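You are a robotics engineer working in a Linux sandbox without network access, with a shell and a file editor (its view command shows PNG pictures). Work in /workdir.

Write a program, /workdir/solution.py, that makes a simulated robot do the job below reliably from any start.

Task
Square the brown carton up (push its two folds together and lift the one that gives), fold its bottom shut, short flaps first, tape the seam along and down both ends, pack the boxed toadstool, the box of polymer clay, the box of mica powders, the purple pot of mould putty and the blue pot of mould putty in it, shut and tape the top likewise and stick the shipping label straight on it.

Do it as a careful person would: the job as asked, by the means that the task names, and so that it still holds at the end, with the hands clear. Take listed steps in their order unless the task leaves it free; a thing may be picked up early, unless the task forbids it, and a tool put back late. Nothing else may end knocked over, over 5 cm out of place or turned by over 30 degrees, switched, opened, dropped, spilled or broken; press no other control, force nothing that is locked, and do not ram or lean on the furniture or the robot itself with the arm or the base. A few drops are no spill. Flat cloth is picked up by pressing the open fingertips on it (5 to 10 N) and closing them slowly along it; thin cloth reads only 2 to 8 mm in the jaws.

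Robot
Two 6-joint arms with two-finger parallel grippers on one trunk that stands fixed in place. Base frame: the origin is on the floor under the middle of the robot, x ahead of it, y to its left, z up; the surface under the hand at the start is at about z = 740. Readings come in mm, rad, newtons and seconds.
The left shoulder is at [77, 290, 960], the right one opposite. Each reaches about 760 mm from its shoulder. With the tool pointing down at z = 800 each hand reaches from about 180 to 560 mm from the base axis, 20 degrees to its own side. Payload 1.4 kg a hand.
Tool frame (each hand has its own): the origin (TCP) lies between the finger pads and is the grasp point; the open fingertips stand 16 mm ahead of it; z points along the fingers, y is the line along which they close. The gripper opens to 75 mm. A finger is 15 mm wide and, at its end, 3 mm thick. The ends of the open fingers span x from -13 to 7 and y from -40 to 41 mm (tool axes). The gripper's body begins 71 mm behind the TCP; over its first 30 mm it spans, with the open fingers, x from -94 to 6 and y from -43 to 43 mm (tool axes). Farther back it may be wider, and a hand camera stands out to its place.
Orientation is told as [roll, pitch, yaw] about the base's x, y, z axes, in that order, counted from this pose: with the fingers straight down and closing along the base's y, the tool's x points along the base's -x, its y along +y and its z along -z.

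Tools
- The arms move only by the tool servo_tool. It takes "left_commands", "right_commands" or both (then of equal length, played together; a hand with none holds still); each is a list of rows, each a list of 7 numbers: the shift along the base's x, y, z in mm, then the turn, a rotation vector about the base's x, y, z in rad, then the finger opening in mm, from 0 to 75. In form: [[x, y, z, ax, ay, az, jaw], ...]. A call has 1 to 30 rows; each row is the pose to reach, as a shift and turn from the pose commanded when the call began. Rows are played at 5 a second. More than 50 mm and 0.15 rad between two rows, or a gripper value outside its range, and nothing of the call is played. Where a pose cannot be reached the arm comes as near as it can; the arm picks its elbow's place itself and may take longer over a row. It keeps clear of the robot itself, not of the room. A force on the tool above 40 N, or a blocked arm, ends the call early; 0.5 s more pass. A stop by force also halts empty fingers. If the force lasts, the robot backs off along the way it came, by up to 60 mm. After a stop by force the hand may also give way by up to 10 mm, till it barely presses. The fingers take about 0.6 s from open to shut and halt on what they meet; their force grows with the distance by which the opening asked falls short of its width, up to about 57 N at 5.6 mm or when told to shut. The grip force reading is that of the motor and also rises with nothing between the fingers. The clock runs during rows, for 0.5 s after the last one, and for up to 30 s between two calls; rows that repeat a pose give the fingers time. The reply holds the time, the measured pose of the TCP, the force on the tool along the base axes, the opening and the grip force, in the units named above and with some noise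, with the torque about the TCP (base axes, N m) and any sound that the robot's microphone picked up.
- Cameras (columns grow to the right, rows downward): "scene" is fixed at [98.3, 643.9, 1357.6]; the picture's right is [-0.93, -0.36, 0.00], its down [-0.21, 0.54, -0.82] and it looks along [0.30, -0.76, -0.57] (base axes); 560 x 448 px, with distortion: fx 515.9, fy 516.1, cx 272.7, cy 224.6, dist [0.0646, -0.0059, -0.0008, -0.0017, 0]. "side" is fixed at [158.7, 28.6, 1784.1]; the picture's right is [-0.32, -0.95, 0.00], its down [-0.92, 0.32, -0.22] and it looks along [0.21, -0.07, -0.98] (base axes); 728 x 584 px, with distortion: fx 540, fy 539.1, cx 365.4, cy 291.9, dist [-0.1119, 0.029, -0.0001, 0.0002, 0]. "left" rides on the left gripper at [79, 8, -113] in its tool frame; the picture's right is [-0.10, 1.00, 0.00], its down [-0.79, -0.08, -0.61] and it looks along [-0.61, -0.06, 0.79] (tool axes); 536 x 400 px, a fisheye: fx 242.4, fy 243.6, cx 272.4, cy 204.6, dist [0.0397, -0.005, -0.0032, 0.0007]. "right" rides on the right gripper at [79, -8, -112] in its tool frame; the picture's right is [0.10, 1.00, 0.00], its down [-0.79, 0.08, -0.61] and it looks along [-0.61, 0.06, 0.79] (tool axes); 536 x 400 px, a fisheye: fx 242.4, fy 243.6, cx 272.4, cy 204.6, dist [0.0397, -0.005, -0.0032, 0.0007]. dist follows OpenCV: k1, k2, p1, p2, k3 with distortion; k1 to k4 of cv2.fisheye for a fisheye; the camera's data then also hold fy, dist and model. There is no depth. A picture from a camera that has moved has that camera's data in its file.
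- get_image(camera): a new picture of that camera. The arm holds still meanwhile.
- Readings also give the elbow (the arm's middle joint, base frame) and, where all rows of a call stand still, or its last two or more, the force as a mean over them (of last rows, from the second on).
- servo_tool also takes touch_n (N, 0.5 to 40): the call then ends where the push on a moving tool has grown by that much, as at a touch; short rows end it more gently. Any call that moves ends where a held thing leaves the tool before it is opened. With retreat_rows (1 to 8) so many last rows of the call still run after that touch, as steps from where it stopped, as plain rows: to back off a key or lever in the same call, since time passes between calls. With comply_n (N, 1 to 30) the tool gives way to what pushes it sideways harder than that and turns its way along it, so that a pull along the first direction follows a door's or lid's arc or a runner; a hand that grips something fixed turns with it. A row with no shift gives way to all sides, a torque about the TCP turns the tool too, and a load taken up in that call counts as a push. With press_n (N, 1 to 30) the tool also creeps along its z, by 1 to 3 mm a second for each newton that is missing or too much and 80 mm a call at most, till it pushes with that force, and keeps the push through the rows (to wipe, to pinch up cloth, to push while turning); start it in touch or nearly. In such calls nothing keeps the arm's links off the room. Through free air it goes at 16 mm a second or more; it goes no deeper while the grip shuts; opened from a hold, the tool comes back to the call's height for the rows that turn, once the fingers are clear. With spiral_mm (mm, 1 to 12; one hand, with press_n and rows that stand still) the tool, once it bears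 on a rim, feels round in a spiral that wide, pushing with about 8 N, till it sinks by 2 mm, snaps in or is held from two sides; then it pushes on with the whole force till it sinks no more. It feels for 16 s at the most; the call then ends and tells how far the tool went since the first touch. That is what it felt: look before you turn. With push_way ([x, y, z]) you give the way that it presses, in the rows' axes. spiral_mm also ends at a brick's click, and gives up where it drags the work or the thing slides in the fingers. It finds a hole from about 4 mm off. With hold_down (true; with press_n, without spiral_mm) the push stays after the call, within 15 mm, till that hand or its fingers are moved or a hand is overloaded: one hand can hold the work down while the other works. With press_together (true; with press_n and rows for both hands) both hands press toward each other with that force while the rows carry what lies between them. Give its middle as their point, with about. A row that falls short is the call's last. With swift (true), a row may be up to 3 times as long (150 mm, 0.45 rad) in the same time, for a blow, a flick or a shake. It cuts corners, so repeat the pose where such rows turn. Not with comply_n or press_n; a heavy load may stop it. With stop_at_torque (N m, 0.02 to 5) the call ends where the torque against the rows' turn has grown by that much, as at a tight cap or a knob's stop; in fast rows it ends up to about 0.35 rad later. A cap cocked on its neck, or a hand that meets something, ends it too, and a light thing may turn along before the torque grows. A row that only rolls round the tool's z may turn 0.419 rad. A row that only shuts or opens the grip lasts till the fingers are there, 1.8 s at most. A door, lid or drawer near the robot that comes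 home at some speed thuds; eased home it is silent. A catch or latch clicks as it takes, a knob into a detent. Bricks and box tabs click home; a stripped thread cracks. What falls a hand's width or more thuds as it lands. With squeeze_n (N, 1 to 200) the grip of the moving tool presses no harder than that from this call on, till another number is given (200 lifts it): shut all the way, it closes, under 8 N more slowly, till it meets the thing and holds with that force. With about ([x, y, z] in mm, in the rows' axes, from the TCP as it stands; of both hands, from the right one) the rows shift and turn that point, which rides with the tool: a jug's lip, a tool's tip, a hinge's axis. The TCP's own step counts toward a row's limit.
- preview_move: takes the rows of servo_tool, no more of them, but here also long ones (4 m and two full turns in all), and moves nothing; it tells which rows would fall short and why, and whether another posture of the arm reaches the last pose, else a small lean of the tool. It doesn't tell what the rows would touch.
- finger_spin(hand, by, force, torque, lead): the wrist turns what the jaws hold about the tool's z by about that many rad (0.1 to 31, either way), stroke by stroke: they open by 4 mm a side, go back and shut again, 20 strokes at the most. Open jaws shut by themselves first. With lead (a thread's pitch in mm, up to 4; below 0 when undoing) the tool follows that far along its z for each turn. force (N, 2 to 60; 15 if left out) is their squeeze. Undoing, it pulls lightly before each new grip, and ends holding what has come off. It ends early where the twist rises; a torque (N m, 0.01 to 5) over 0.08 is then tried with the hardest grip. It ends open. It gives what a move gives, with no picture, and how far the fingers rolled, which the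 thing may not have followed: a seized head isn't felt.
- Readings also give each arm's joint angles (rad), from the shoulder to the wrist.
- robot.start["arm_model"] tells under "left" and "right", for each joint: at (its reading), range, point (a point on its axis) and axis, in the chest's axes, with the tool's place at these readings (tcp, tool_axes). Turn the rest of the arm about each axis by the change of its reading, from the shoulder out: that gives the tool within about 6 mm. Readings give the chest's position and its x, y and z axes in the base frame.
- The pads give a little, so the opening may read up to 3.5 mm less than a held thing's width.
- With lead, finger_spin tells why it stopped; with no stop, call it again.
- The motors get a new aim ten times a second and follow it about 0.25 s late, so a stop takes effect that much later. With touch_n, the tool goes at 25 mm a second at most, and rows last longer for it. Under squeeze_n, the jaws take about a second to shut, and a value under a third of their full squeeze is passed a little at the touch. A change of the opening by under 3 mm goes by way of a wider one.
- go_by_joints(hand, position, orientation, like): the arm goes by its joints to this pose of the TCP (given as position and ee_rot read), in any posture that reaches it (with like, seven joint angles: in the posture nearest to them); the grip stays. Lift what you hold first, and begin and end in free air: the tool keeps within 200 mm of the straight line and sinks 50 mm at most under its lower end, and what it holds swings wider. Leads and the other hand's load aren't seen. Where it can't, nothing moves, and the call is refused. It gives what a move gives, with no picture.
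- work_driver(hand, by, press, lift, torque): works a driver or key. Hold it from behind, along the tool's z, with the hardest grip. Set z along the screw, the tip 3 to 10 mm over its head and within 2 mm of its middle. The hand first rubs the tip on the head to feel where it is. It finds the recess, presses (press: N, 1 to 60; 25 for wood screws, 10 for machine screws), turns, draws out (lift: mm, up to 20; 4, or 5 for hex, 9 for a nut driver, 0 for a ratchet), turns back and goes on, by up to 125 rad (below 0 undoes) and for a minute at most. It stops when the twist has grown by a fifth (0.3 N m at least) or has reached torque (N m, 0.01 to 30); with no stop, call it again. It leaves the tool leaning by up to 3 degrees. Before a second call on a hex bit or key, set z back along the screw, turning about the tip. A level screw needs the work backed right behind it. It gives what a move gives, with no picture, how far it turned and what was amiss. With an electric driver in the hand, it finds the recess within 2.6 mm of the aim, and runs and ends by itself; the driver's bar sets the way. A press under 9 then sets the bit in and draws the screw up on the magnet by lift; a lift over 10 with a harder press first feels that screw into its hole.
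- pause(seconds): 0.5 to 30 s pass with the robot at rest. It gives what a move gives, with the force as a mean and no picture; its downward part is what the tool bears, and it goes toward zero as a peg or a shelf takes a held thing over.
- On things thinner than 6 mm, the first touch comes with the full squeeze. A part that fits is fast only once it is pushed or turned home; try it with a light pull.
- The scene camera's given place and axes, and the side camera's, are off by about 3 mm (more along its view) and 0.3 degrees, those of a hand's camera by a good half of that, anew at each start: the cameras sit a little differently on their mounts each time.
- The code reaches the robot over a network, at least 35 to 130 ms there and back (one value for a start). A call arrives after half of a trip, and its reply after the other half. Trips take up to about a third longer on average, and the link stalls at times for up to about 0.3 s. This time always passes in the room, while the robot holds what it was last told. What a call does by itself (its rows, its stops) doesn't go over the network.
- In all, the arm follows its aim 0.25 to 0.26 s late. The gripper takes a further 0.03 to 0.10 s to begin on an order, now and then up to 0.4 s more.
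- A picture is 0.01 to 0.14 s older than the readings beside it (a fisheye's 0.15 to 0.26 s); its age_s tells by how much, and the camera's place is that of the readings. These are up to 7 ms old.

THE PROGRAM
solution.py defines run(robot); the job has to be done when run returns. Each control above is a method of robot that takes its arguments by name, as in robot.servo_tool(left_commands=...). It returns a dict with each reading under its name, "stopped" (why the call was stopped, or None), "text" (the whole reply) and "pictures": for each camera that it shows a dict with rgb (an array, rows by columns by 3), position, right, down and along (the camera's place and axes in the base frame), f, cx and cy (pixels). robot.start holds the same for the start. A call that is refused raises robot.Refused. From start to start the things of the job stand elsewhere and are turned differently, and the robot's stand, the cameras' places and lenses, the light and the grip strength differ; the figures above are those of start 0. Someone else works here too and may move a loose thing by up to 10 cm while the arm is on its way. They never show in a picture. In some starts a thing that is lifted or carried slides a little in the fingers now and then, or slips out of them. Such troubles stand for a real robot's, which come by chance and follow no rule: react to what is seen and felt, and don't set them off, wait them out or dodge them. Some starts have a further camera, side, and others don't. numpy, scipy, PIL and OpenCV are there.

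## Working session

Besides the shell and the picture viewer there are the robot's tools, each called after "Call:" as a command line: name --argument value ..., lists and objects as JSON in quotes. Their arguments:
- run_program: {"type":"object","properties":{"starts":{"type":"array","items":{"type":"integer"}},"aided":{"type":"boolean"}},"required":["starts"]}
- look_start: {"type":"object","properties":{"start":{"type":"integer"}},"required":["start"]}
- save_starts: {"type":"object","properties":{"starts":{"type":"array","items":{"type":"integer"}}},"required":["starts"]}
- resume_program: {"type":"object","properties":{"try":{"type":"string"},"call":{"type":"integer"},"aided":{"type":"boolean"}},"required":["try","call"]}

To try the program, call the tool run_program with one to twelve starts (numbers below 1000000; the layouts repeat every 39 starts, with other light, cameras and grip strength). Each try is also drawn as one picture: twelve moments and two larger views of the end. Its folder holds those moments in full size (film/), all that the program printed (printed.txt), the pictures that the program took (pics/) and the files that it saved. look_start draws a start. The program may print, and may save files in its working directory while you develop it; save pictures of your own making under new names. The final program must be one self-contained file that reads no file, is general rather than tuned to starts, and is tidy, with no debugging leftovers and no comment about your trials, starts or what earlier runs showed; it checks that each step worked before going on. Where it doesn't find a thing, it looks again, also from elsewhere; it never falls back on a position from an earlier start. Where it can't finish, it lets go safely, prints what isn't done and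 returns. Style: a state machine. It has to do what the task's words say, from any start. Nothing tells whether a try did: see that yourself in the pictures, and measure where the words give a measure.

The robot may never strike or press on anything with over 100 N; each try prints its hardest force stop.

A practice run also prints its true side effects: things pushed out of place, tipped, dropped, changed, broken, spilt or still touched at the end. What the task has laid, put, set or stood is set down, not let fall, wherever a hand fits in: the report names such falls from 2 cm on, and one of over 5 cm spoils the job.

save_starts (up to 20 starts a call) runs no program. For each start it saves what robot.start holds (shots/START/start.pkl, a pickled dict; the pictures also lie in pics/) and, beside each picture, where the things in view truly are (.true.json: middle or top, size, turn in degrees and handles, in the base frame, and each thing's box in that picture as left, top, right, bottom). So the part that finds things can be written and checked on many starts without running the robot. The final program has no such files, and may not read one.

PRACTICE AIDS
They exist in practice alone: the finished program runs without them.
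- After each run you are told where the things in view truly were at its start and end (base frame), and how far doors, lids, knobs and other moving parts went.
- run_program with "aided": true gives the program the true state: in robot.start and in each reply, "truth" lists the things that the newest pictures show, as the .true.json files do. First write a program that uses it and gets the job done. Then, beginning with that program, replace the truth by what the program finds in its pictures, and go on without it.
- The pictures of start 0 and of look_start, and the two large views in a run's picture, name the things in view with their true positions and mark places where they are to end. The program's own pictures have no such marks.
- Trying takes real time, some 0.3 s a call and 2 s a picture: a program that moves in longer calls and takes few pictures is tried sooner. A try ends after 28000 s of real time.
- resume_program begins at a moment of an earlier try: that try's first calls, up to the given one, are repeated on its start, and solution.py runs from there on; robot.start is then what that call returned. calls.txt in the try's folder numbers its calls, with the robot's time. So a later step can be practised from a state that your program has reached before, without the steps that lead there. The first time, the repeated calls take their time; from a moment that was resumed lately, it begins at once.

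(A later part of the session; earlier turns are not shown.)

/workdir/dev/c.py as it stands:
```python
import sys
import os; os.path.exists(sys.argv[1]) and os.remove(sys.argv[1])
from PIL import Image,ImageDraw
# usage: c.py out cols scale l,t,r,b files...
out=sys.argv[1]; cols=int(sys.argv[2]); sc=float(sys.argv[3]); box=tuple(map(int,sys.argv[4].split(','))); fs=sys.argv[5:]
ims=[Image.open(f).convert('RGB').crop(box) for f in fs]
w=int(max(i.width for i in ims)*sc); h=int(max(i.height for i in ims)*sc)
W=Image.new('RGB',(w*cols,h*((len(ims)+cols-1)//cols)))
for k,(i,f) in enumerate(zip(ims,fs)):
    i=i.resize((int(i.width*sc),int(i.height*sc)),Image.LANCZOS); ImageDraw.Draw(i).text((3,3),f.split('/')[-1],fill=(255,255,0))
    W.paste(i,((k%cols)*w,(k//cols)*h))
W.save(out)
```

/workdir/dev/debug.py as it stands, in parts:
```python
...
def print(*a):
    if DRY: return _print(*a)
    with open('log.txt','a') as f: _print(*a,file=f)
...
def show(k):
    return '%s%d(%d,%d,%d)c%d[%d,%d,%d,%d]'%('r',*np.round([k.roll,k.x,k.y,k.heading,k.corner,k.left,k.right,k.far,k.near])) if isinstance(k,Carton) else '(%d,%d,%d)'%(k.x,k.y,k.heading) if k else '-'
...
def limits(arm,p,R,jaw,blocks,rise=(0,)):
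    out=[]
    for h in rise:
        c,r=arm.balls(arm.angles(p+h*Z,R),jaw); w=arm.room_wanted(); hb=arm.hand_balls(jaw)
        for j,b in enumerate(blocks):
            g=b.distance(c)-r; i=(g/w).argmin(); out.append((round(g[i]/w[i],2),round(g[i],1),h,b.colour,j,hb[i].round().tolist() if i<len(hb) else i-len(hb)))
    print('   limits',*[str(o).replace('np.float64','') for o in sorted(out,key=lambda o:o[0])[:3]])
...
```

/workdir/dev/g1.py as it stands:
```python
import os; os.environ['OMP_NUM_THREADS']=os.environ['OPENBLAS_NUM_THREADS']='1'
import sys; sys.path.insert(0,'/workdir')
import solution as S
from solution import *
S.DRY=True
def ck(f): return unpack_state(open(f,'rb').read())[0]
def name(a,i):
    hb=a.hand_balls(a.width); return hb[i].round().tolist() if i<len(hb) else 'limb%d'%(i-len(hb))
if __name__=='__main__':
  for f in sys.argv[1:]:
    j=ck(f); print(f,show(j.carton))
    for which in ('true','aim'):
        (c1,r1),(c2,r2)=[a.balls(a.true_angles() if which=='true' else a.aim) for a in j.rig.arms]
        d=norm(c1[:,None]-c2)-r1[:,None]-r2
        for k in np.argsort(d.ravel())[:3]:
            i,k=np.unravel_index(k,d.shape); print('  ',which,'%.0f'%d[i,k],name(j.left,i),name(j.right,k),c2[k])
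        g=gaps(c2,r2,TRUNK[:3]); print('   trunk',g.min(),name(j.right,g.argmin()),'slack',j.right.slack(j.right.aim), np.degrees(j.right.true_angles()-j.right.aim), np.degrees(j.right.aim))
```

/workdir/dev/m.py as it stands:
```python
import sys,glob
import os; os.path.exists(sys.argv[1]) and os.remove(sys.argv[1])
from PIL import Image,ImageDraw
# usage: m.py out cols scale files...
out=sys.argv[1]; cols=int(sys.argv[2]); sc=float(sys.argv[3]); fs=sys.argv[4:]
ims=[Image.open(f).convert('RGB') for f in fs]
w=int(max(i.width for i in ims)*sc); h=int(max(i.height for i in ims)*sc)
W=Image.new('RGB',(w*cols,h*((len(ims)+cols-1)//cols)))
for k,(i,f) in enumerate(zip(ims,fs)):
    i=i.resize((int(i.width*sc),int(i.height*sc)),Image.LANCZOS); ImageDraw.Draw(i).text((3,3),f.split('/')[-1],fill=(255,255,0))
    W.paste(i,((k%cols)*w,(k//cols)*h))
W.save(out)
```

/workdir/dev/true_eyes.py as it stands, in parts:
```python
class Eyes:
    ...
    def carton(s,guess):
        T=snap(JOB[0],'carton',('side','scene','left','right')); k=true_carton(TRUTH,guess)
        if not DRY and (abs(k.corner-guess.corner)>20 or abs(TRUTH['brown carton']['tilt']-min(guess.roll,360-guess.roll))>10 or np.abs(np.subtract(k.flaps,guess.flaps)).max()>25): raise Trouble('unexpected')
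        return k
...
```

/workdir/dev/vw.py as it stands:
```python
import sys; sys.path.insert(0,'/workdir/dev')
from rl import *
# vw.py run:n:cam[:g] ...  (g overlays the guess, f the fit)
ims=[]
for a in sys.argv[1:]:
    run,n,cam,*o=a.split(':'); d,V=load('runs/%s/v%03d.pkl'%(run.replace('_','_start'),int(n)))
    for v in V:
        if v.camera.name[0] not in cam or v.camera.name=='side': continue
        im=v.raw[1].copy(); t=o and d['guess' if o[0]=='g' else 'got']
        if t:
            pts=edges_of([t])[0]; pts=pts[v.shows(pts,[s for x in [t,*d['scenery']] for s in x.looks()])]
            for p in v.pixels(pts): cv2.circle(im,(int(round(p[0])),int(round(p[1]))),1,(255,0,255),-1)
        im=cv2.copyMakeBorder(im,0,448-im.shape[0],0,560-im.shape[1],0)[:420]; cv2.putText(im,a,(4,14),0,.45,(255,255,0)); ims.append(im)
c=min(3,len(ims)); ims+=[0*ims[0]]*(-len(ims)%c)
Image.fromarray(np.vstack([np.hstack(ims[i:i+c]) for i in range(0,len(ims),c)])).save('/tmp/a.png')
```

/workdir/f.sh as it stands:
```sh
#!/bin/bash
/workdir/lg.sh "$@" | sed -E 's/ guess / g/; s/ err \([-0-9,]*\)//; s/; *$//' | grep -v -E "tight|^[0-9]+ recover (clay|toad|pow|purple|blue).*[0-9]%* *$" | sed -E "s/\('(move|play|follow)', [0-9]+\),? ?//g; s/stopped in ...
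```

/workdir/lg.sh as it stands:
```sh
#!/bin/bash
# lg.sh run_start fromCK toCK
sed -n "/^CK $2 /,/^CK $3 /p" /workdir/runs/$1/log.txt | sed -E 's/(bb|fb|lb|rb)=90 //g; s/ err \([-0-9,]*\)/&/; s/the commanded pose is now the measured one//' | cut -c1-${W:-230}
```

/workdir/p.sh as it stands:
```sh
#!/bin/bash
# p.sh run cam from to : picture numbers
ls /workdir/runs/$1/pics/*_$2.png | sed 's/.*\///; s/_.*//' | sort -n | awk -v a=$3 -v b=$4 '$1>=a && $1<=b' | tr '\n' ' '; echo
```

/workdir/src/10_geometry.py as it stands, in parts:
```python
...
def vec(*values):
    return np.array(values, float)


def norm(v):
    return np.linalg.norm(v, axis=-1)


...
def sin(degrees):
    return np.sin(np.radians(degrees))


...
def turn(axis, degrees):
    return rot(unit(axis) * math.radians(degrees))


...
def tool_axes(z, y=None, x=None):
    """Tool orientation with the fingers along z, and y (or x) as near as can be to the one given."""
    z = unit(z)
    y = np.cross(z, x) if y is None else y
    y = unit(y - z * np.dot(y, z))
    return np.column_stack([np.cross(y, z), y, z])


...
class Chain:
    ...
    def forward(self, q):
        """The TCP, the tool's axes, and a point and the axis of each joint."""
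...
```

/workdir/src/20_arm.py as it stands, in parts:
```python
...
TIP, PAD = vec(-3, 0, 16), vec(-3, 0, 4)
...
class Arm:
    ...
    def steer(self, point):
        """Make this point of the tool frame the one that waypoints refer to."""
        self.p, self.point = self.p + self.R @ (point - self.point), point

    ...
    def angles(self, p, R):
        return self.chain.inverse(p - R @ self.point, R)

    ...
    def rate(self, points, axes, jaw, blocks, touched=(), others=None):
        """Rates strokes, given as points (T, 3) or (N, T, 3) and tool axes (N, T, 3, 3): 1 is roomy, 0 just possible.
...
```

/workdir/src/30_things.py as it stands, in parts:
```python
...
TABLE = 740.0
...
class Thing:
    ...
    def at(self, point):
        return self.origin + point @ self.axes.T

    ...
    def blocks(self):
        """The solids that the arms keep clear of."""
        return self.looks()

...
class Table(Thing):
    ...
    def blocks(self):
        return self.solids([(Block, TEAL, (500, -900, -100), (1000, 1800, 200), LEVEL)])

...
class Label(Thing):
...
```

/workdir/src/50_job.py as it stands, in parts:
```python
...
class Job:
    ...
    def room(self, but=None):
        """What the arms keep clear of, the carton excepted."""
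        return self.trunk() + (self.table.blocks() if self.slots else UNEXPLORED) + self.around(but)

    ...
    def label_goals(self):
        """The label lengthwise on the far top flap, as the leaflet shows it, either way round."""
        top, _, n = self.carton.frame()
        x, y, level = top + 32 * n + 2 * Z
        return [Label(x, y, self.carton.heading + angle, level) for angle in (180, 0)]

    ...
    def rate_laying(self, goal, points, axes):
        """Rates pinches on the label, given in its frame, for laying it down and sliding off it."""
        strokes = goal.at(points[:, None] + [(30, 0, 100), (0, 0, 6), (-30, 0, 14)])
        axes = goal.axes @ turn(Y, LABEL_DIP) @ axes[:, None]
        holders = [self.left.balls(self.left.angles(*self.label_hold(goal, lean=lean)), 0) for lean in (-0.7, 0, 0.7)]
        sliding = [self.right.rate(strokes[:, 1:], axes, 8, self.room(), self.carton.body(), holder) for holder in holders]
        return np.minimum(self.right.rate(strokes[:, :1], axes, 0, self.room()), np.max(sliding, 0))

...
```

View /tmp/b.png

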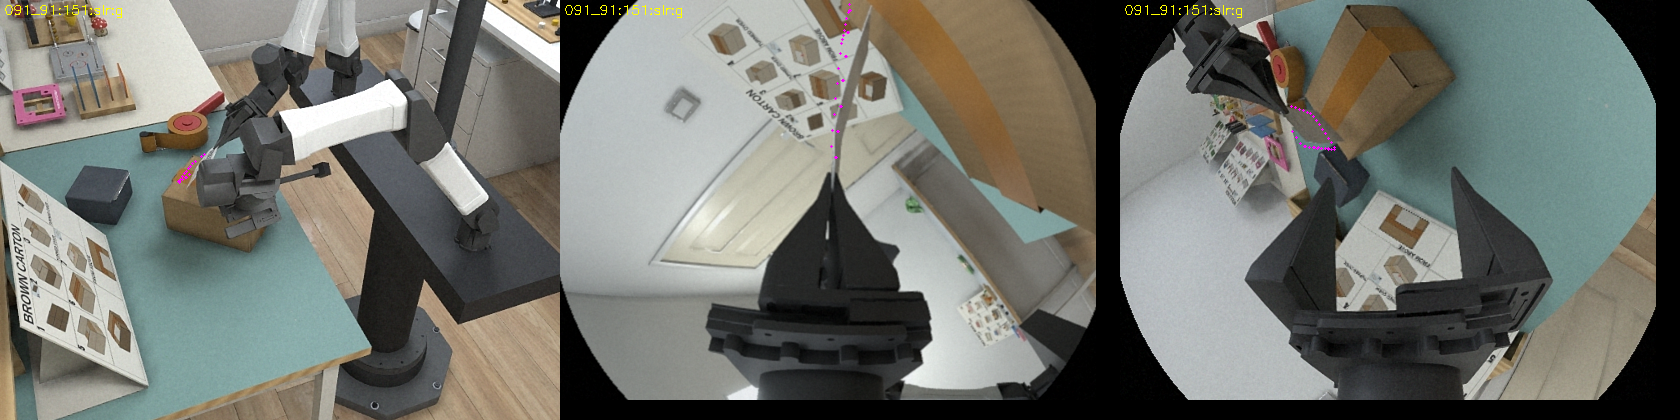

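```bash
cd /workdir && cat > dev/lb.py <<'E'
import sys; sys.path.insert(0,'/workdir/dev')
from g1 import *
def plan(j):
    self=j; arm=j.right; printer=j.printer
    label = Label(printer.x, printer.y, printer.heading, TABLE + 75)
    yaw, pitch, side = np.mgrid[-90:91:5, 1:46:4, -1:2:2].reshape(3, -1)
    axes, hanging = (np.array([tool_axes(turn(Z, a) @ turn(Y, b) @ X, y=s * Z) for a, b, s in zip(yaw, slope, side)]) for slope in (pitch, 0 * pitch))
    depth = -47 + 3 + pitch / 12 - 3 * abs(sin(yaw))
    points = np.column_stack([depth, -14 * sin(yaw), 0 * yaw])
    strokes = label.at(np.stack([points - 45 * axes[:, :, 2] * (1, 1, 0), points, points + 80 * Z], 1))
    arm.steer(TIP)
    a=arm.rate(strokes, label.axes @ axes[:, None], 50, self.room(printer) + self.carton.blocks())
    b=arm.rate(strokes, label.axes @ axes[:, None], 50, self.room(printer))
    c=np.max([self.rate_laying(goal, points, hanging) for goal in self.label_goals()], 0)
    print(show(printer),show(j.carton),show(j.gun))
    for nm,s in (('all',np.minimum(a,c)-9*(pitch>29)),('take',a-9*(pitch>29)),('nocarton',np.minimum(b,c)-9*(pitch>29)),('steep',np.minimum(a,c))):
        k=s.argmax(); print(' ',nm,'%.2f'%s[k],yaw[k],pitch[k],side[k],'take %.2f lay %.2f'%(a[k],c[k]))
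        if nm=='all':
            for p in strokes[k]: limits(arm,p,label.axes@axes[k],50,self.room(printer) + self.carton.blocks())
for f in sys.argv[1:]: plan(ck(f))
E
python3 dev/lb.py runs/091_start78/ck_719.pkl runs/091_start91/ck_843.pkl; grep -h "  label " runs/08[3-9]*/log.txt runs/09*/log.txt | sort -k2 -n | awk '{printf "%s,%s,%s,%s  ", $2,$3,$4,$5}'; sed -n 728,736p runs/091_start78/calls.txt | cut -c1-200; python3 dev/m.py /tmp/a.png 2 1 runs/091_start78/pics/{724_scene,750_scene}.png; ls runs/091_start78/pics | awk -F_ '$1>724 && $1<750'
```

```text
(602,-339,-18) r270(405,-169,128)c87[90,90,90,90] (393,-543,10)
  all -0.72 35 29 -1 take -0.72 lay 0.22
   limits ((-0.72), (-11.5), 0, 2, 12, [-83.0, 30.0, -76.0, 12.0]) ((-0.58), (-9.3), 0, 2, 10, [-83.0, 37.0, -57.0, 12.0]) ((-0.49), (-7.9), 0, 2, 14, [-83.0, 30.0, -76.0, 12.0])
   limits ((-0.49), (-7.8), 0, 2, 10, [-83.0, 30.0, -76.0, 12.0]) ((-0.28), (-4.5), 0, 2, 14, [-83.0, 30.0, -76.0, 12.0]) ((-0.09), (-1.5), 0, 2, 16, [-83.0, 30.0, -76.0, 12.0])
   limits ((2.27), (49.9), 0, 0, 3, np.int64(9)) ((2.65), (42.4), 0, 2, 16, [-83.0, 37.0, -57.0, 12.0]) ((2.74), (43.9), 0, 2, 10, [-83.0, 37.0, -57.0, 12.0])
  take 1.05 55 29 1 take 1.05 lay -101.96
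  nocarton 0.40 -35 5 1 take -2.90 lay 1.06
  steep -0.59 30 41 -1 take -0.59 lay -0.00
(710,-183,-29) r270(487,-77,139)c87[90,90,90,90] (472,-393,36)
  all -0.74 70 21 -1 take -0.74 lay 0.21
   limits ((-0.74), (-11.8), 0, 2, 12, [-83.0, 30.0, -76.0, 12.0]) ((-0.56), (-9.0), 0, 2, 16, [-83.0, -0.0, -76.0, 12.0]) ((-0.35), (-5.5), 0, 2, 14, [-83.0, -0.0, -76.0, 12.0])
   limits ((-0.73), (-11.6), 0, 2, 10, [-83.0, 37.0, -57.0, 12.0]) ((-0.56), (-9.0), 0, 2, 16, [-83.0, -0.0, -76.0, 12.0]) ((-0.35), (-5.5), 0, 2, 14, [-83.0, -0.0, -76.0, 12.0])
   limits ((1.77), (38.9), 0, 0, 3, np.int64(9)) ((1.85), (29.6), 0, 2, 16, [-83.0, 37.0, -57.0, 12.0]) ((1.98), (31.6), 0, 2, 10, [-83.0, 37.0, -57.0, 12.0])
  take 1.06 90 29 1 take 1.06 lay -101.87
  nocarton 1.02 50 17 -1 take -2.25 lay 1.03
  steep -0.59 65 41 -1 take -0.59 lay 0.53
-0.76,70,21,-1  -0.70,35,29,-1  0.11,-25,29,1  0.20,20,25,-1  0.20,45,13,-1  0.22,-25,25,1  0.28,-20,25,1  0.31,35,21,-1  0.53,40,13,-1  0.54,-40,25,1  0.57,-35,25,1  0.57,40,9,-1  0.58,-40,29,1  0.58,30,5,-1  0.59,-20,29,1  0.63,-30,29,1  0.67,20,21,-1  0.68,-35,9,1  0.69,-30,21,1  0.71,35,9,-1  0.73,-30,21,1  0.73,45,21,-1  0.76,-30,25,1  0.77,-25,29,1  0.77,-35,25,1  0.78,-25,29,1  0.79,-20,29,1  0.82,-25,29,1  0.83,-20,25,1  0.83,-20,29,1  0.83,-25,29,1  0.92,-20,25,1  0.92,-35,21,1  0.94,-25,29,1  0.94,-30,21,1  1.00,-25,21,1  1.00,-30,29,1  1.00,40,21,-1  1.01,40,21,-1  728 1356.6 s servo_tool
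729 1357.7 s pause
730 1357.8 s get_image
731 1358.0 s get_image
732 1361.0 s servo_tool
733 1362.1 s pause
734 1362.9 s go_by_joints
735 1364.0 s pause
736 1364.9 s go_by_joints
725_right.json
725_right.png
```

View /tmp/a.png

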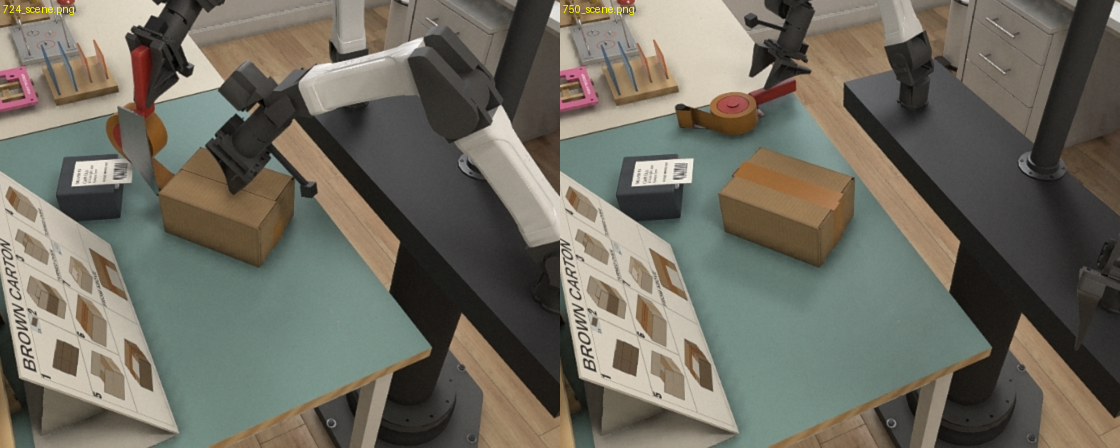

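```bash
cd /workdir && ./p.sh 091_start78 scene 750 830; python3 dev/c.py /tmp/a.png 3 3 130,120,330,290 runs/091_start78/pics/{724_scene,750_scene,758_scene}.png; grep -n "roll" runs/091_start78/log.txt | tail -9 | cut -c1-200
```

```text
750 758 764 771 786 790 794 800 804 809 814 824 828 
48:34 roll105,0,12   l(-1,0,1)w0 r(2,-1,2)w22 
49:35 roll124,1,-10   l(-1,0,1)w0 r(-1,5,-2)w22 
50:36 roll118,0,-62   l(0,-1,2)w0 r(-1,1,0)w22 riprip
158:112 roll-116,3,-4   l(-1,-1,3)w34 r(2,2,1)w22 ripsnapriprip
159:113 roll-63,3,14   l(-2,0,3)w34 r(5,0,2)w22 riprip
160:114 roll93,-1,12   l(0,-1,1)w0 r(1,-4,0)w22 ripriprip
161:115 roll106,0,12   l(0,-1,1)w0 r(2,-1,2)w22 
162:116 roll123,1,-10   l(0,-1,1)w0 r(-1,4,-3)w22 
163:117 roll120,1,-63   l(-1,-1,1)w0 r(-1,3,-1)w22 ripripsnaprip
```

View /tmp/a.png

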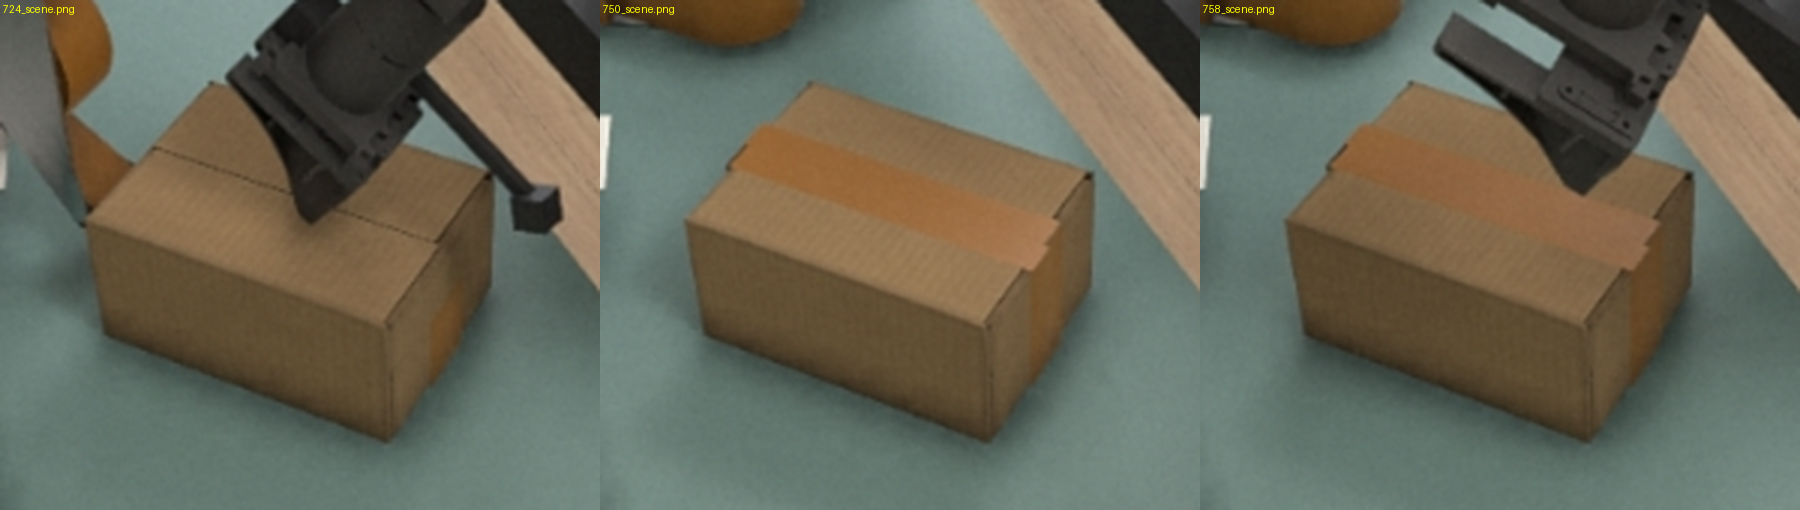

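```bash
cd /workdir && sed -n 96,155p src/10_geometry.py; grep -h -B3 "passed its limit" runs/08[6-9]*/log.txt runs/09*/log.txt | grep -v "^TROUBLE" | cut -c1-130 | grep -E "limit|label " | head -20; cat > /tmp/t.py <<'E'
import sys; sys.path.insert(0,'/workdir/dev')
from g1 import *
j=ck('runs/091_start78/ck_719.pkl'); arm=j.right; printer=j.printer
label = Label(printer.x, printer.y, printer.heading, TABLE + 75); arm.steer(TIP)
for a,b,s in ((35,29,-1),(35,21,-1),(-25,25,1)):
    R=label.axes@tool_axes(turn(Z, a) @ turn(Y, b) @ X, y=s * Z); p=label.at(vec(-43,-8,0)); q=arm.angles(p,R)
    P,_,o,ax=arm.chain.forward(q); J=np.vstack([np.cross(ax,P-o).T/1000,ax.T]); F=np.linalg.inv(J.T)[:3]*arm.FRICTION*arm.STIFFNESS
    print(np.degrees(q),norm(F.T),norm(abs(F).sum(1)))
E
python3 /tmp/t.py
```

```text
class Chain:
    """Kinematics of one arm: a turning base, three pitch joints, a wrist yaw and a roll. Takes arrays of poses."""
    JOINTS = [0, 1, 3, 4, 5, 6]
    SHOULDER, UPPER, FORE, LINK = 20.0, 264.0, vec(245, 0, 60), 74.0
    WRIST = vec(-44, 0, -166.3)
    AHEAD = np.array([[0.0, 0, 1], [0, 1, 0], [-1, 0, 0]])

    def __init__(self, start, side):
        model = start["arm_model"][side]
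        self.sign = 1 if side == "left" else -1
        self.base = vec(*model["point"][0][:2], model["point"][1][2]) + start["chest position"]
        low, high = np.array(model["range"])[self.JOINTS].T
        self.low = low + vec(0.1, -0.6 - low[1], 0.36, 0.07, 0.1, 0.12)
        self.high = high - vec(0.1, 0.1, 0.1, 0.07, 0.1, 0.12)
        self.tilt = LEVEL

    def moved(self, error):
        """The same arm on a base that is shifted (three values) and tilted (two)."""
        chain = copy(self)
        chain.base, chain.tilt = self.base + error[:3], rot((*error[3:], 0))
        return chain

    def forward(self, q):
        """The TCP, the tool's axes, and a point and the axis of each joint."""
        s = self.sign
        q = np.moveaxis(q, -1, 0)
        plane = self.tilt @ about(2, -s * q[0])
        link = plane @ about(1, q[1] + q[2] + q[3] - math.pi / 2)
        hand = link @ about(2, s * (q[4] - math.pi / 2))
        R = hand @ about(0, -s * q[5]) @ self.AHEAD
        shoulder = self.base + self.SHOULDER * plane[..., 0]
        elbow = shoulder + self.UPPER * (plane @ about(1, q[1]))[..., 2]
        pitch = elbow + plane @ about(1, q[1] + q[2] - math.pi / 2) @ self.FORE
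        wrist = pitch + self.LINK * link[..., 0]
        points = np.broadcast_arrays(self.base, shoulder, elbow, pitch, wrist, wrist)
        axes = np.broadcast_arrays(-s * Z, *[plane[..., 1]] * 3, s * link[..., 2], -s * hand[..., 0])
        return wrist - R @ self.WRIST, R, np.stack(points, -2), np.stack(axes, -2)

    def inverse(self, p, R):
        """Joint angles for a pose of the TCP, whatever their limits; the elbow's goes below zero out of reach."""
        s = self.sign
        x, y, z = np.moveaxis((p + R @ self.WRIST - self.base) @ self.tilt, -1, 0)
        heading = np.arctan2(y, x)
        M = about(2, -heading) @ self.tilt.T @ R @ self.AHEAD.T
        pitch = np.arctan2(-M[..., 2, 0], M[..., 0, 0])
        out = np.hypot(x, y) - self.SHOULDER - self.LINK * np.cos(pitch)
        up = z + self.LINK * np.sin(pitch)
        fore, crank = norm(self.FORE), math.atan2(self.FORE[2], self.FORE[0])
        c = (out * out + up * up - self.UPPER ** 2 - fore ** 2) / (2 * self.UPPER * fore)
        bend = np.arccos(np.clip(c, -1, 1)) - 2 * np.maximum(c - 1, 0)
        lift = np.arctan2(out, up) - np.arctan2(fore * np.sin(bend), self.UPPER + fore * np.cos(bend))
        return np.stack([-s * heading, lift, bend + crank, pitch - lift - bend - crank + math.pi / 2,
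                         math.pi / 2 + s * np.arcsin(np.clip(M[..., 1, 0], -1, 1)),
                         -s * np.arctan2(-M[..., 1, 2], M[..., 1, 1])], -1)

    def slack(self, q):
        """The least distance (rad) of any joint from its limits."""
        return np.minimum(q - self.low, self.high - q).min(-1)


  label 0.83 -20 25 1
take_label: stopped in row 8 (right hand): the force on the tool passed its limit at 40 N (the readings are from after the stop); 
pack: stopped in row 23 (right hand): the force on the tool passed its limit at 40 N (the readings are from after the stop); the c
  label -0.70 35 29 -1
take_label: stopped in row 8 (right hand): the force on the tool passed its limit at 40 N (the readings are from after the stop); 
square: stopped in row 10 (left hand): the force on the tool passed its limit at 40 N (the readings are from after the stop); the 
[  -6.6   35.9  135.4  -49.6   70.5 -101.7] [1.  3.6 3.2 0.3 0.2 0.1] 6.431691047598967
[ -7.3  42.7 138.  -67.2  68.3 -99.1] [1.  3.7 3.2 0.3 0.2 0.1] 6.461022517031441
[  8.4  39.4 129.3 -40.7 135.9 118.6] [0.9 3.4 3.3 0.3 0.2 0.2] 6.521433487459489
```

```bash
cd /workdir && grep -n -B3 "do not lie flat" runs/091_start83/log.txt | cut -c1-190 | head -22; grep -n -B2 "do not lie flat" runs/091_start113/log.txt | cut -c1-190 | head -12; echo; grep -h -A1 " pressed " runs/09[01]*/log.txt | grep -v "^--" | paste - - | sed -E 's/^[0-9]+ pressed +//; s/r\([-0-9,]*\)w75//; s/[0-9]+ confirm carton//; s/guess.*err//' | cut -c1-110 | sort | uniq | head -50 | awk 'NR%2==0'
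```

```text
157-113 confirm carton r270(420,-106,133)c87[92,100,18,56] guess (0,0,0,0,-6,-10,30,-2) err - 49/66/0% 
158-114 pressed   l(1,1,1)w33 r(-1,0,-1)w75 
159-115 confirm carton r270(420,-105,133)c87[82,92,-50,90] guess (1,-1,0,0,8,-2,140,0) err - 58/76/0% 
160:press_long_flaps: the long flaps do not lie flat
--
168-120 confirm carton r270(419,-106,134)c88[90,98,44,56] guess (0,-1,-1,0,-2,-6,6,-2) err - 49/60/0% 
169-121 pressed   l(-2,0,0)w34 r(-2,2,-1)w75 
170-122 confirm carton r270(419,-105,133)c88[82,92,-50,90] guess (-1,-2,-1,0,8,-2,140,0) err - 59/77/0% 
171:press_long_flaps: the long flaps do not lie flat
--
179-127 confirm carton r270(419,-106,134)c88[92,90,44,56] guess (0,-1,-1,-1,-4,0,6,-2) err - 51/61/1% 
180-128 pressed   l(-1,-1,0)w33 r(-2,1,0)w75 
181-129 confirm carton r270(420,-105,133)c87[78,92,-50,90] guess (-1,-2,0,0,12,-2,140,0) err - 58/78/0% 
182:press_long_flaps: the long flaps do not lie flat
--
190-134 confirm carton r270(419,-106,133)c87[90,90,44,56] guess (0,-1,-1,0,-2,0,6,-2) err - 49/61/0% 
191-135 pressed   l(-3,-2,0)w34 r(-3,-1,1)w75 
192-136 confirm carton r270(419,-105,133)c87[78,92,-50,90] guess (-1,-1,0,0,12,-2,140,0) err - 58/78/0% 
193:press_long_flaps: the long flaps do not lie flat
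--
201-141 confirm carton r270(419,-106,133)c87[92,96,44,56] guess (0,0,-1,0,-4,0,6,-2) err - 49/61/0% 
202-142 pressed   l(-2,-1,0)w33 r(-2,1,1)w75 
160-111 pressed   l(-2,2,1)w34 r(-2,2,0)w75 
161-112 confirm carton r270(431,-125,128)c88[80,86,-40,88] guess (1,-1,-1,-1,10,4,130,2) err - 67/106/0% 
162:press_long_flaps: the long flaps do not lie flat
--
171-118 pressed   l(-3,3,2)w33 r(-2,0,-2)w75 
172-119 confirm carton r270(431,-125,128)c88[80,86,-40,86] guess (0,-2,-1,-1,10,4,130,4) err - 72/107/0% 
173:press_long_flaps: the long flaps do not lie flat
--
182-125 pressed   l(-2,1,2)w34 r(-1,1,1)w75 
183-126 confirm carton r270(431,-124,128)c88[80,86,-40,88] guess (0,-2,0,-1,10,4,130,2) err - 71/105/0% 
184:press_long_flaps: the long flaps do not lie flat

l(-1,-1,1)w34  	 r90(430,-104,133)c90[82,90,90,90]  - 97/131/0% 
l(-1,1,2)w33  	 r90(421,-96,131)c90[90,88,88,86]  - 105/134/0% 
l(-2,-1,-1)w33  	 r270(418,-106,133)c87[82,88,-52,90]  - 60/80/0% 
l(-2,-2,0)w33  	 r270(419,-105,133)c87[80,92,-50,90]  - 60/79/0% 
l(-2,0,0)w34  	 r270(419,-105,133)c88[82,92,-50,90]  - 59/77/0% 
l(-2,2,1)w34  	 r270(431,-125,128)c88[80,86,-40,88]  - 67/106/0% 
l(-3,3,2)w33  	 r270(431,-125,128)c88[80,86,-40,86]  - 72/107/0% 
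l(-4,1,1)w33  	 r270(431,-124,128)c88[90,90,90,90]  - 67/77/0% 
l(0,-1,0)w34  	 r270(419,-105,133)c87[78,92,-50,90]  - 58/79/0% 
l(0,-1,4)w33  	 r270(428,-199,126)c86[42,90,86,84]  - 104/116/1% 
l(0,0,3)w33  	 r270(487,-76,139)c88[82,90,90,90]  - 107/123/0% 
l(0,1,0)w33  	 r270(429,-102,131)c87[48,90,88,86]  - 94/112/0% 
l(0,1,2)w33  	 r270(425,-106,136)c87[90,90,86,86]  - 84/94/0% 
l(1,-1,3)w33  	 r270(479,-79,139)c87[90,90,86,86]  - 65/80/0% 
l(1,-1,4)w34  	 r90(401,-163,127)c91[46,92,86,90]  - 94/130/0% 
l(1,0,3)w34  	 r90(430,-98,130)c91[46,90,88,90]  - 72/99/0% 
l(1,1,3)w33  	 r90(475,-89,138)c86[90,86,82,90]  - 40/47/0% 
l(2,0,5)w34  	 r90(473,-185,130)c91[50,90,88,86]  - 101/121/0% 
```

```bash
cd /workdir && cat dev/rl.py | head -30; ls -d runs/*/ | wc -l; for d in runs/0[7-9]*; do n=$(ls $d/v*.pkl 2>/dev/null | wc -l); [ $n -gt 0 ] && echo -n "${d##*/}:$n "; done; df -h . | tail -1; ./f.sh 091_start112 2 400 | tail -5; sed -n '/^CK 2[0-9][0-9] tape/,$p' runs/091_start112/log.txt | head -48 | cut -c1-200
```

```text
import sys; sys.path.insert(0,'/workdir/dev')
from sv import *
def load(f,errors=None):
    d=unpack_state(open(f,'rb').read()); V=[]
    for cam,rgb,q,balls in d['views']:
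        if errors: cam.error=errors[cam.name]
        V.append(View(cam,rgb,q,balls))
    return d,V
def again(d,V,share=.35):
    S.SUPPORT.clear(); g=S._locate([d['guess']],V,d['scenery'],share,**d['k']); return g,S.SUPPORT[0]
if __name__=='__main__':
    run=sys.argv[1]; old=ck(f'runs/{run}/survey.pkl'); job,V,ok,things=replay(f'runs/{run}/survey.pkl')
    for n,c in job.eyes.cameras.items(): P(n,old.eyes.cameras[n].error/c.spread,'\n     ',c.error/c.spread)
    P([(t.name[-8:],show(t)) for t in job.things()])
    for n in sys.argv[2:]:
        for e in (None,{k:c.error for k,c in job.eyes.cameras.items()}):
            d,V=load(f'runs/{run}/v{n}.pkl',e); g,s=again(d,V,0.1); P(n,d['guess'].name,show(d['guess']),show(d['got']),'->',show(g),g and '%.0f'%(g.level-d['guess'].level),s,[(v.camera.name,show(again(d,[v],0.1)[0])) for v in V])
182
070_start1:33 071_start0:33 072_start0:29 073_start0:2 074_start1:21 075_start0:63 075_start1:88 075_start10:49 075_start2:91 075_start4:43 075_start5:28 075_start7:62 075_start9:86 076_start7:5 077_start0:8 078_start5:22 079_start0:51 079_start11:88 079_start13:104 079_start15:83 079_start17:54 079_start3:95 079_start6:93 079_start8:108 080_start0:2 081_start8:1 082_start8:29 083_start7:48 084_start6:4 085_start0:86 085_start10:76 085_start12:99 085_start15:69 085_start17:91 085_start2:86 085_start3:78 085_start4:96 085_start5:17 085_start6:86 085_start7:121 085_start8:74 087_start20:118 087_start21:86 087_start22:90 087_start23:93 087_start24:91 087_start25:75 087_start26:112 087_start27:77 087_start28:106 087_start30:85 087_start31:93 088_start32:79 088_start33:92 088_start35:130 088_start37:91 088_start38:94 088_start45:98 088_start46:140 088_start54:102 088_start56:74 088_start68:94 091_start107:115 091_start112:130 091_start113:104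 091_start114:94 091_start78:173 091_start79:84 091_start82:81 091_start83:137 091_start87:126 091_start89:102 091_start90:119 091_start91:194 /dev/vda        252G   38G   44G  47% /
CK 284 tape t=459
44 confirm gun (384,-457,19) guess (0,2,0,0) err - 80/97/0% 
tape: stopped in row 7 (right hand): the held thing left the tool; the commanded pose is now the measured one
TROUBLE [('tape', 1901), ('go', 1377), ('follow', 503), ('play', 542)] stopped in rstopped in row 7 (right hand): the held thing left the tool; the commanded pose is now the measured one
45 trouble   l(0,0,0)w34 r(0,0,0)w0 
CK 300 recover t=486
46 find carton r90(409,-129,127)c91[88,88,52,52] guess (-1,6,1,-1,2,2,38,38) err - 166/226/0% 
47 recover gun (351,-530,43) guess (42,18,-24,0) err - 29/51/0% 
48 recover clay - guess - err NONE 19/26/20% 
49 find clay - guess - err NONE 45/72/5% 
50 find clay (203,268,159) guess (2,5,1,0) err - 46/72/5% 24/79/11% 24/71/23% 23/69/22% 
51 recover toadstool (392,172,73) guess (-1,-1,1,0) err - 27/40/0% 
52 recover powders (359,256,21) guess (0,1,0,0) err - 30/53/0% 
53 recover purple - guess - err NONE 22/41/3% 
54 find purple (265,145,-1) guess (-1,3,0,0) err - 51/79/0% 
55 recover blue (458,302,0) guess (-1,2,0,0) err - 38/51/6% 
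CK 336 park_gun t=538
  park 1.00 (351,-530,43) (363,-482,35)
56 confirm gun (338,-517,49) guess (12,-13,-6,0) err - 49/60/0% 
park_gun: the tape gun has moved
TROUBLE [('park_gun', 1854), ('take', 1792), ('confirm', 1483)] 
57 trouble   l(2,1,0)w75 r(-2,-2,0)w65 
CK 341 recover t=548
58 find carton r90(409,-129,128)c91[88,88,52,52] guess (0,0,0,0,0,0,0,0) err - 170/228/0% 
59 recover gun (344,-530,46) guess (7,0,-2,0) err - 35/51/0% 
60 recover clay - guess - err NONE 18/26/25% 
61 find clay - guess - err NONE 44/72/7% 
62 find clay (203,269,159) guess (0,-1,0,0) err - 44/72/7% 42/71/7% 38/70/23% 25/79/19% 
63 recover toadstool (392,172,73) guess (0,0,0,0) err - 28/40/0% 
64 recover powders (359,256,22) guess (0,0,-1,0) err - 27/51/0% 
65 recover purple - guess - err NONE 19/41/0% 
66 find purple (265,146,-1) guess (0,-1,0,0) err - 50/79/1% 
67 recover blue (458,302,0) guess (0,1,0,0) err - 40/52/8% 
CK 374 park_gun t=594
  park 1.09 (344,-530,46) (343,-482,35)
68 confirm gun (338,-517,49) guess (5,-12,-3,0) err - 51/62/0% 
park_gun: the tape gun has moved
TROUBLE [('park_gun', 1854), ('take', 1792), ('confirm', 1483)] 
69 trouble   l(2,0,0)w75 r(-1,-2,2)w65 
CK 379 recover t=603
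70 find carton r90(409,-129,127)c91[88,88,50,52] guess (0,0,0,0,0,0,2,0) err - 161/223/1% 
71 recover gun (347,-528,45) guess (-3,-1,1,0) err - 33/52/0% 
72 recover clay - guess - err NONE 17/26/19% 
73 find clay - guess - err NONE 41/71/7% 
74 find clay (203,269,158) guess (0,0,0,0) err - 45/71/7% 28/72/10% 24/69/22% 24/68/20% 
75 recover toadstool (392,172,73) guess (0,0,0,0) err - 27/41/0% 
76 recover powders (359,256,20) guess (0,0,2,0) err - 28/50/0% 
77 recover purple - guess - err NONE 22/42/2% 
```

```bash
cd /workdir && python3 dev/vw.py 091_112:59:slr:f 091_112:56:sr:f && cp /tmp/a.png /tmp/b.png; grep -h "left the tool" runs/*/log.txt | grep -v TROUBLE | cut -d: -f1,2 | sort | uniq -c; grep -l "left the tool" runs/0[89]*/log.txt | tr '\n' ' '
```

```text
      1 pack: stopped in row 15 (right hand)
      1 pack: stopped in row 18 (right hand)
      1 pack: stopped in row 2 (right hand)
      1 pack: stopped in row 5 (left hand)
      1 pack: stopped in row 8 (left hand)
      1 pack: stopped in row 8 (right hand)
      3 park_gun: stopped in row 1 (right hand)
      2 park_gun: stopped in row 10 (right hand)
      1 recover: stopped in row 25 (right hand)
      1 recover: stopped in row 9 (left hand)
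      1 return_gun: stopped in row 1 (right hand)
      3 square: stopped in row 11 (right hand)
      1 square: stopped in row 12 (right hand)
      1 square: stopped in row 14 (right hand)
      1 square: stopped in row 3 (right hand)
      1 tape: stopped in row 1 (right hand)
      1 tape: stopped in row 10 (right hand)
      3 tape: stopped in row 2 (right hand)
      1 tape: stopped in row 3 (right hand)
      1 tape: stopped in row 7 (right hand)
      1 tape: stopped in row 9 (right hand)
runs/081_start8/log.txt runs/085_start0/log.txt runs/085_start15/log.txt runs/085_start2/log.txt runs/085_start6/log.txt runs/087_start20/log.txt runs/087_start21/log.txt runs/087_start30/log.txt runs/088_start38/log.txt runs/091_start107/log.txt runs/091_start112/log.txt runs/091_start89/log.txt 
```

View /tmp/b.png

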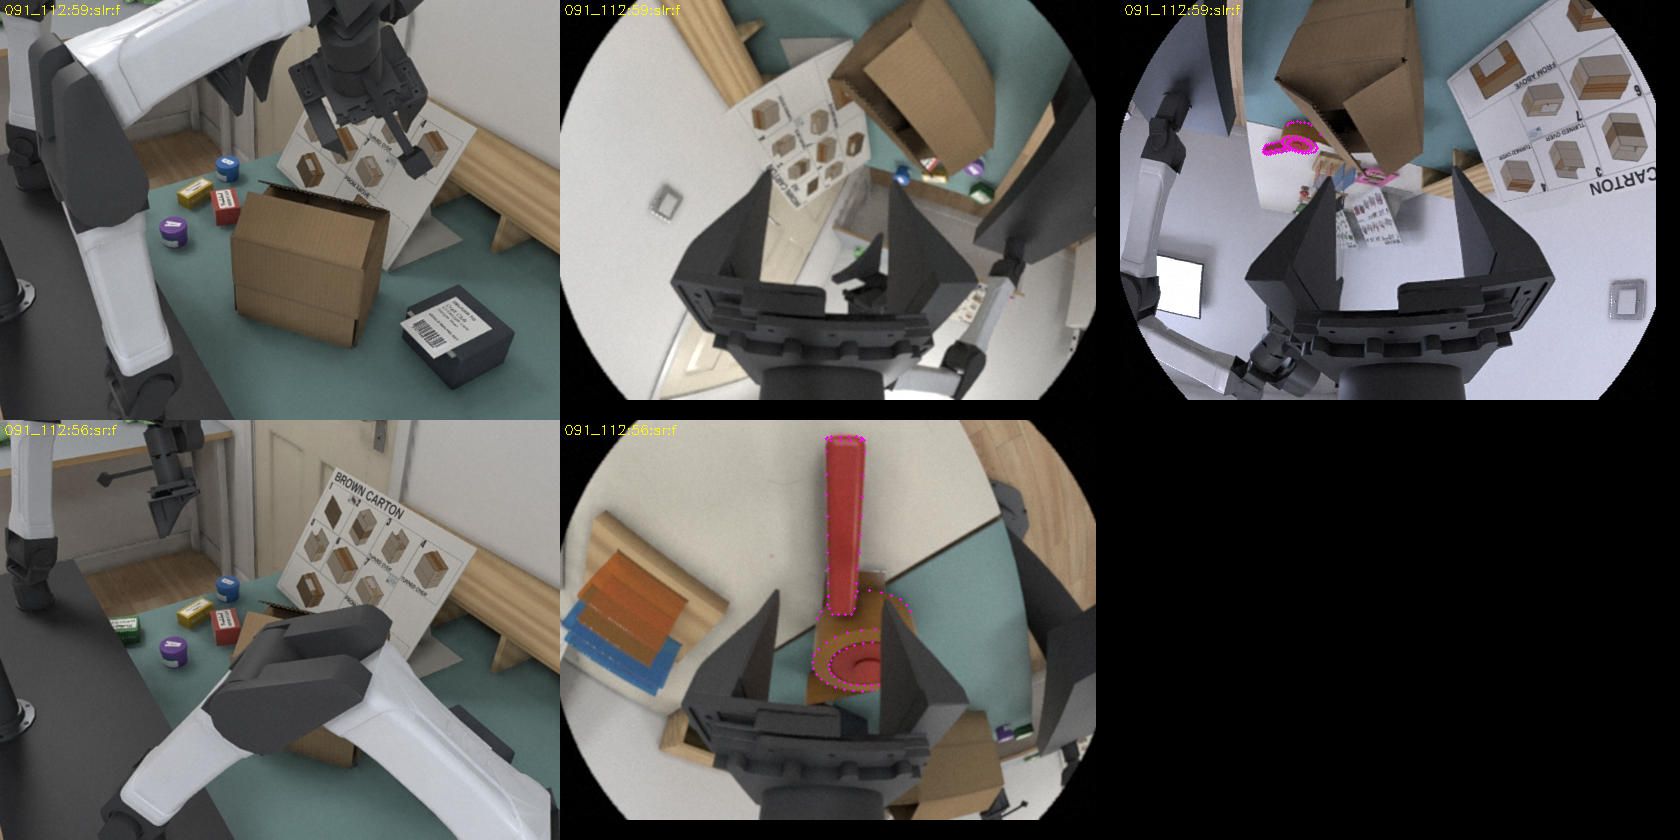

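```bash
cd /workdir && sed -n '/^CK [0-9]* pack/,/^CK [0-9]* fold_short/p' runs/091_start89/log.txt | sed -E 's/ err -//; s/the commanded pose.*//; s/\[[-0-9. ]*\] \[[-0-9. ]*\]$//' | cut -c1-150 | head -60
```

```text
CK 412 pack t=751
box of polymer clay left 0.62 [ 549.4 -111.   782. ] 
69 confirm clay (520,244,11) guess (-1,0,3,0) 53/59/0% 
70 confirm carton r270(485,-84,136)c91[0,0,0,-12] guess (-4,-1,-3,-4,0,0,-10,4) 45/76/1% 
71 see_load clay (552,-108,0) guess (1,1,0,-2) 21/21/2% 
  in hand 
72 put   l(1,0,4)w55 r(-2,1,-1)w75 
73 pack clay (551,-103,130) guess (-2,-7,2,0) 31/49/0% 
74 find carton r270(483,-82,132)c86[0,0,-10,-8] guess (-3,-3,0,0,0,0,0,0) 157/224/0% 
CK 442 pack t=801
boxed toadstool left 0.59 [ 500.5 -148.7  790. ] 
75 confirm toadstool (456,129,21) guess (-1,-1,0,0) 50/58/0% 
76 confirm carton r270(482,-83,132)c89[0,-2,-10,-16] guess (1,1,0,-3,0,2,0,8) 68/90/0% 
77 see_load toadstool (498,-156,0) guess (-2,1,1,-2) 18/18/0% 
  in hand 
78 put   l(2,-1,5)w51 r(-2,1,-1)w75 
79 pack toadstool (497,-148,128) guess (3,-1,4,0) 21/22/0% 
80 find carton r270(483,-84,133)c87[0,0,-10,-8] guess (0,2,-1,0,0,0,0,0) 158/213/0% 
CK 473 pack t=860
box of mica powders left 0.06 [433.4 -68.8 780. ] 
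81 confirm powders (574,80,155) guess (-1,-2,-3,0) 46/51/0% 
82 confirm carton r270(481,-85,133)c89[0,-2,-10,-12] guess (2,1,0,-2,0,2,0,4) 69/82/0% 
83 see_load powders (435,-72,0) guess (-2,3,0,10) 27/34/0% 
  in hand 
pack: something is in the way of the box of mica powders
TROUBLE [('pack', 2064), ('lay', 1821)] 
84 trouble   l(1,-2,4)w33 r(-2,-1,-1)w75 
CK 491 recover t=898
85 put   l(3,-1,5)w33 r(0,1,0)w75 
86 find carton r270(483,-84,133)c87[2,0,-10,-8] guess (0,0,0,0,-2,0,0,0) 155/209/0% 
87 recover gun (462,-488,24) guess (0,0,0,0) 98/114/0% 
88 recover purple (622,223,0) guess (0,0,0,0) 38/47/0% 
89 recover blue (414,243,0) guess (0,0,0,0) 34/41/2% 
90 recover powders - guess - err NONE 24/43/6% 
91 find powders (572,78,154) guess (1,2,1,0) 28/41/0% 
92 find carton r270(483,-84,133)c87[2,0,-10,-8] guess (0,0,0,0,0,0,0,0) 155/210/0% 
CK 524 pack t=939
box of mica powders left 0.06 [433.2 -69.1 780. ] 
93 confirm powders (574,80,155) guess (-2,-1,-1,0) 38/59/0% 
94 confirm carton r270(481,-85,133)c89[2,-2,-10,-12] guess (2,1,0,-2,0,2,0,4) 71/81/0% 
95 see_load powders (436,-75,0) guess (-2,3,0,5) 32/35/0% 
  in hand 
96 put   l(15,-13,39)w33 r(0,1,0)w75 
97 pack powders (451,-82,131) guess (-18,13,2,0) 21/26/0% 
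98 find carton r270(483,-84,133)c87[2,0,-10,-8] guess (0,0,0,0,0,0,0,0) 158/212/0% 
CK 553 pack t=985
blue pot of mould putty right 0.24 [460.   -9.9 790. ] 
99 confirm blue (418,248,0) guess (-4,-6,0,0) 27/31/0% 
100 confirm carton r270(484,-85,133)c88[0,-2,-8,-6] guess (-1,1,-1,-2,2,2,-2,-2) 79/98/0% 
101 see_load blue (462,-6,0) guess (2,1,1,2) 19/40/0% 
  in hand 
102 put   l(0,0,0)w75 r(1,2,3)w52 
103 pack blue - guess - err NONE 8/8/0% 
104 find carton r270(482,-80,132)c87[-2,0,-10,-8] guess (1,-5,1,0,4,0,0,0) 175/215/0% 
CK 583 pack t=1039
purple pot of mould putty left 0.90 [380. 130. 782.] 
105 confirm purple (623,224,0) guess (-1,-1,0,0) 35/55/0% 
106 put   l(0,-1,1)w52 r(-1,0,-2)w75 
107 pack purple (378,128,53) guess (1,1,0,0) 28/44/1% 
108 find carton r270(481,-79,132)c87[-2,0,-8,-8] guess (0,-1,0,0,0,0,-2,0) 157/209/0% 
```

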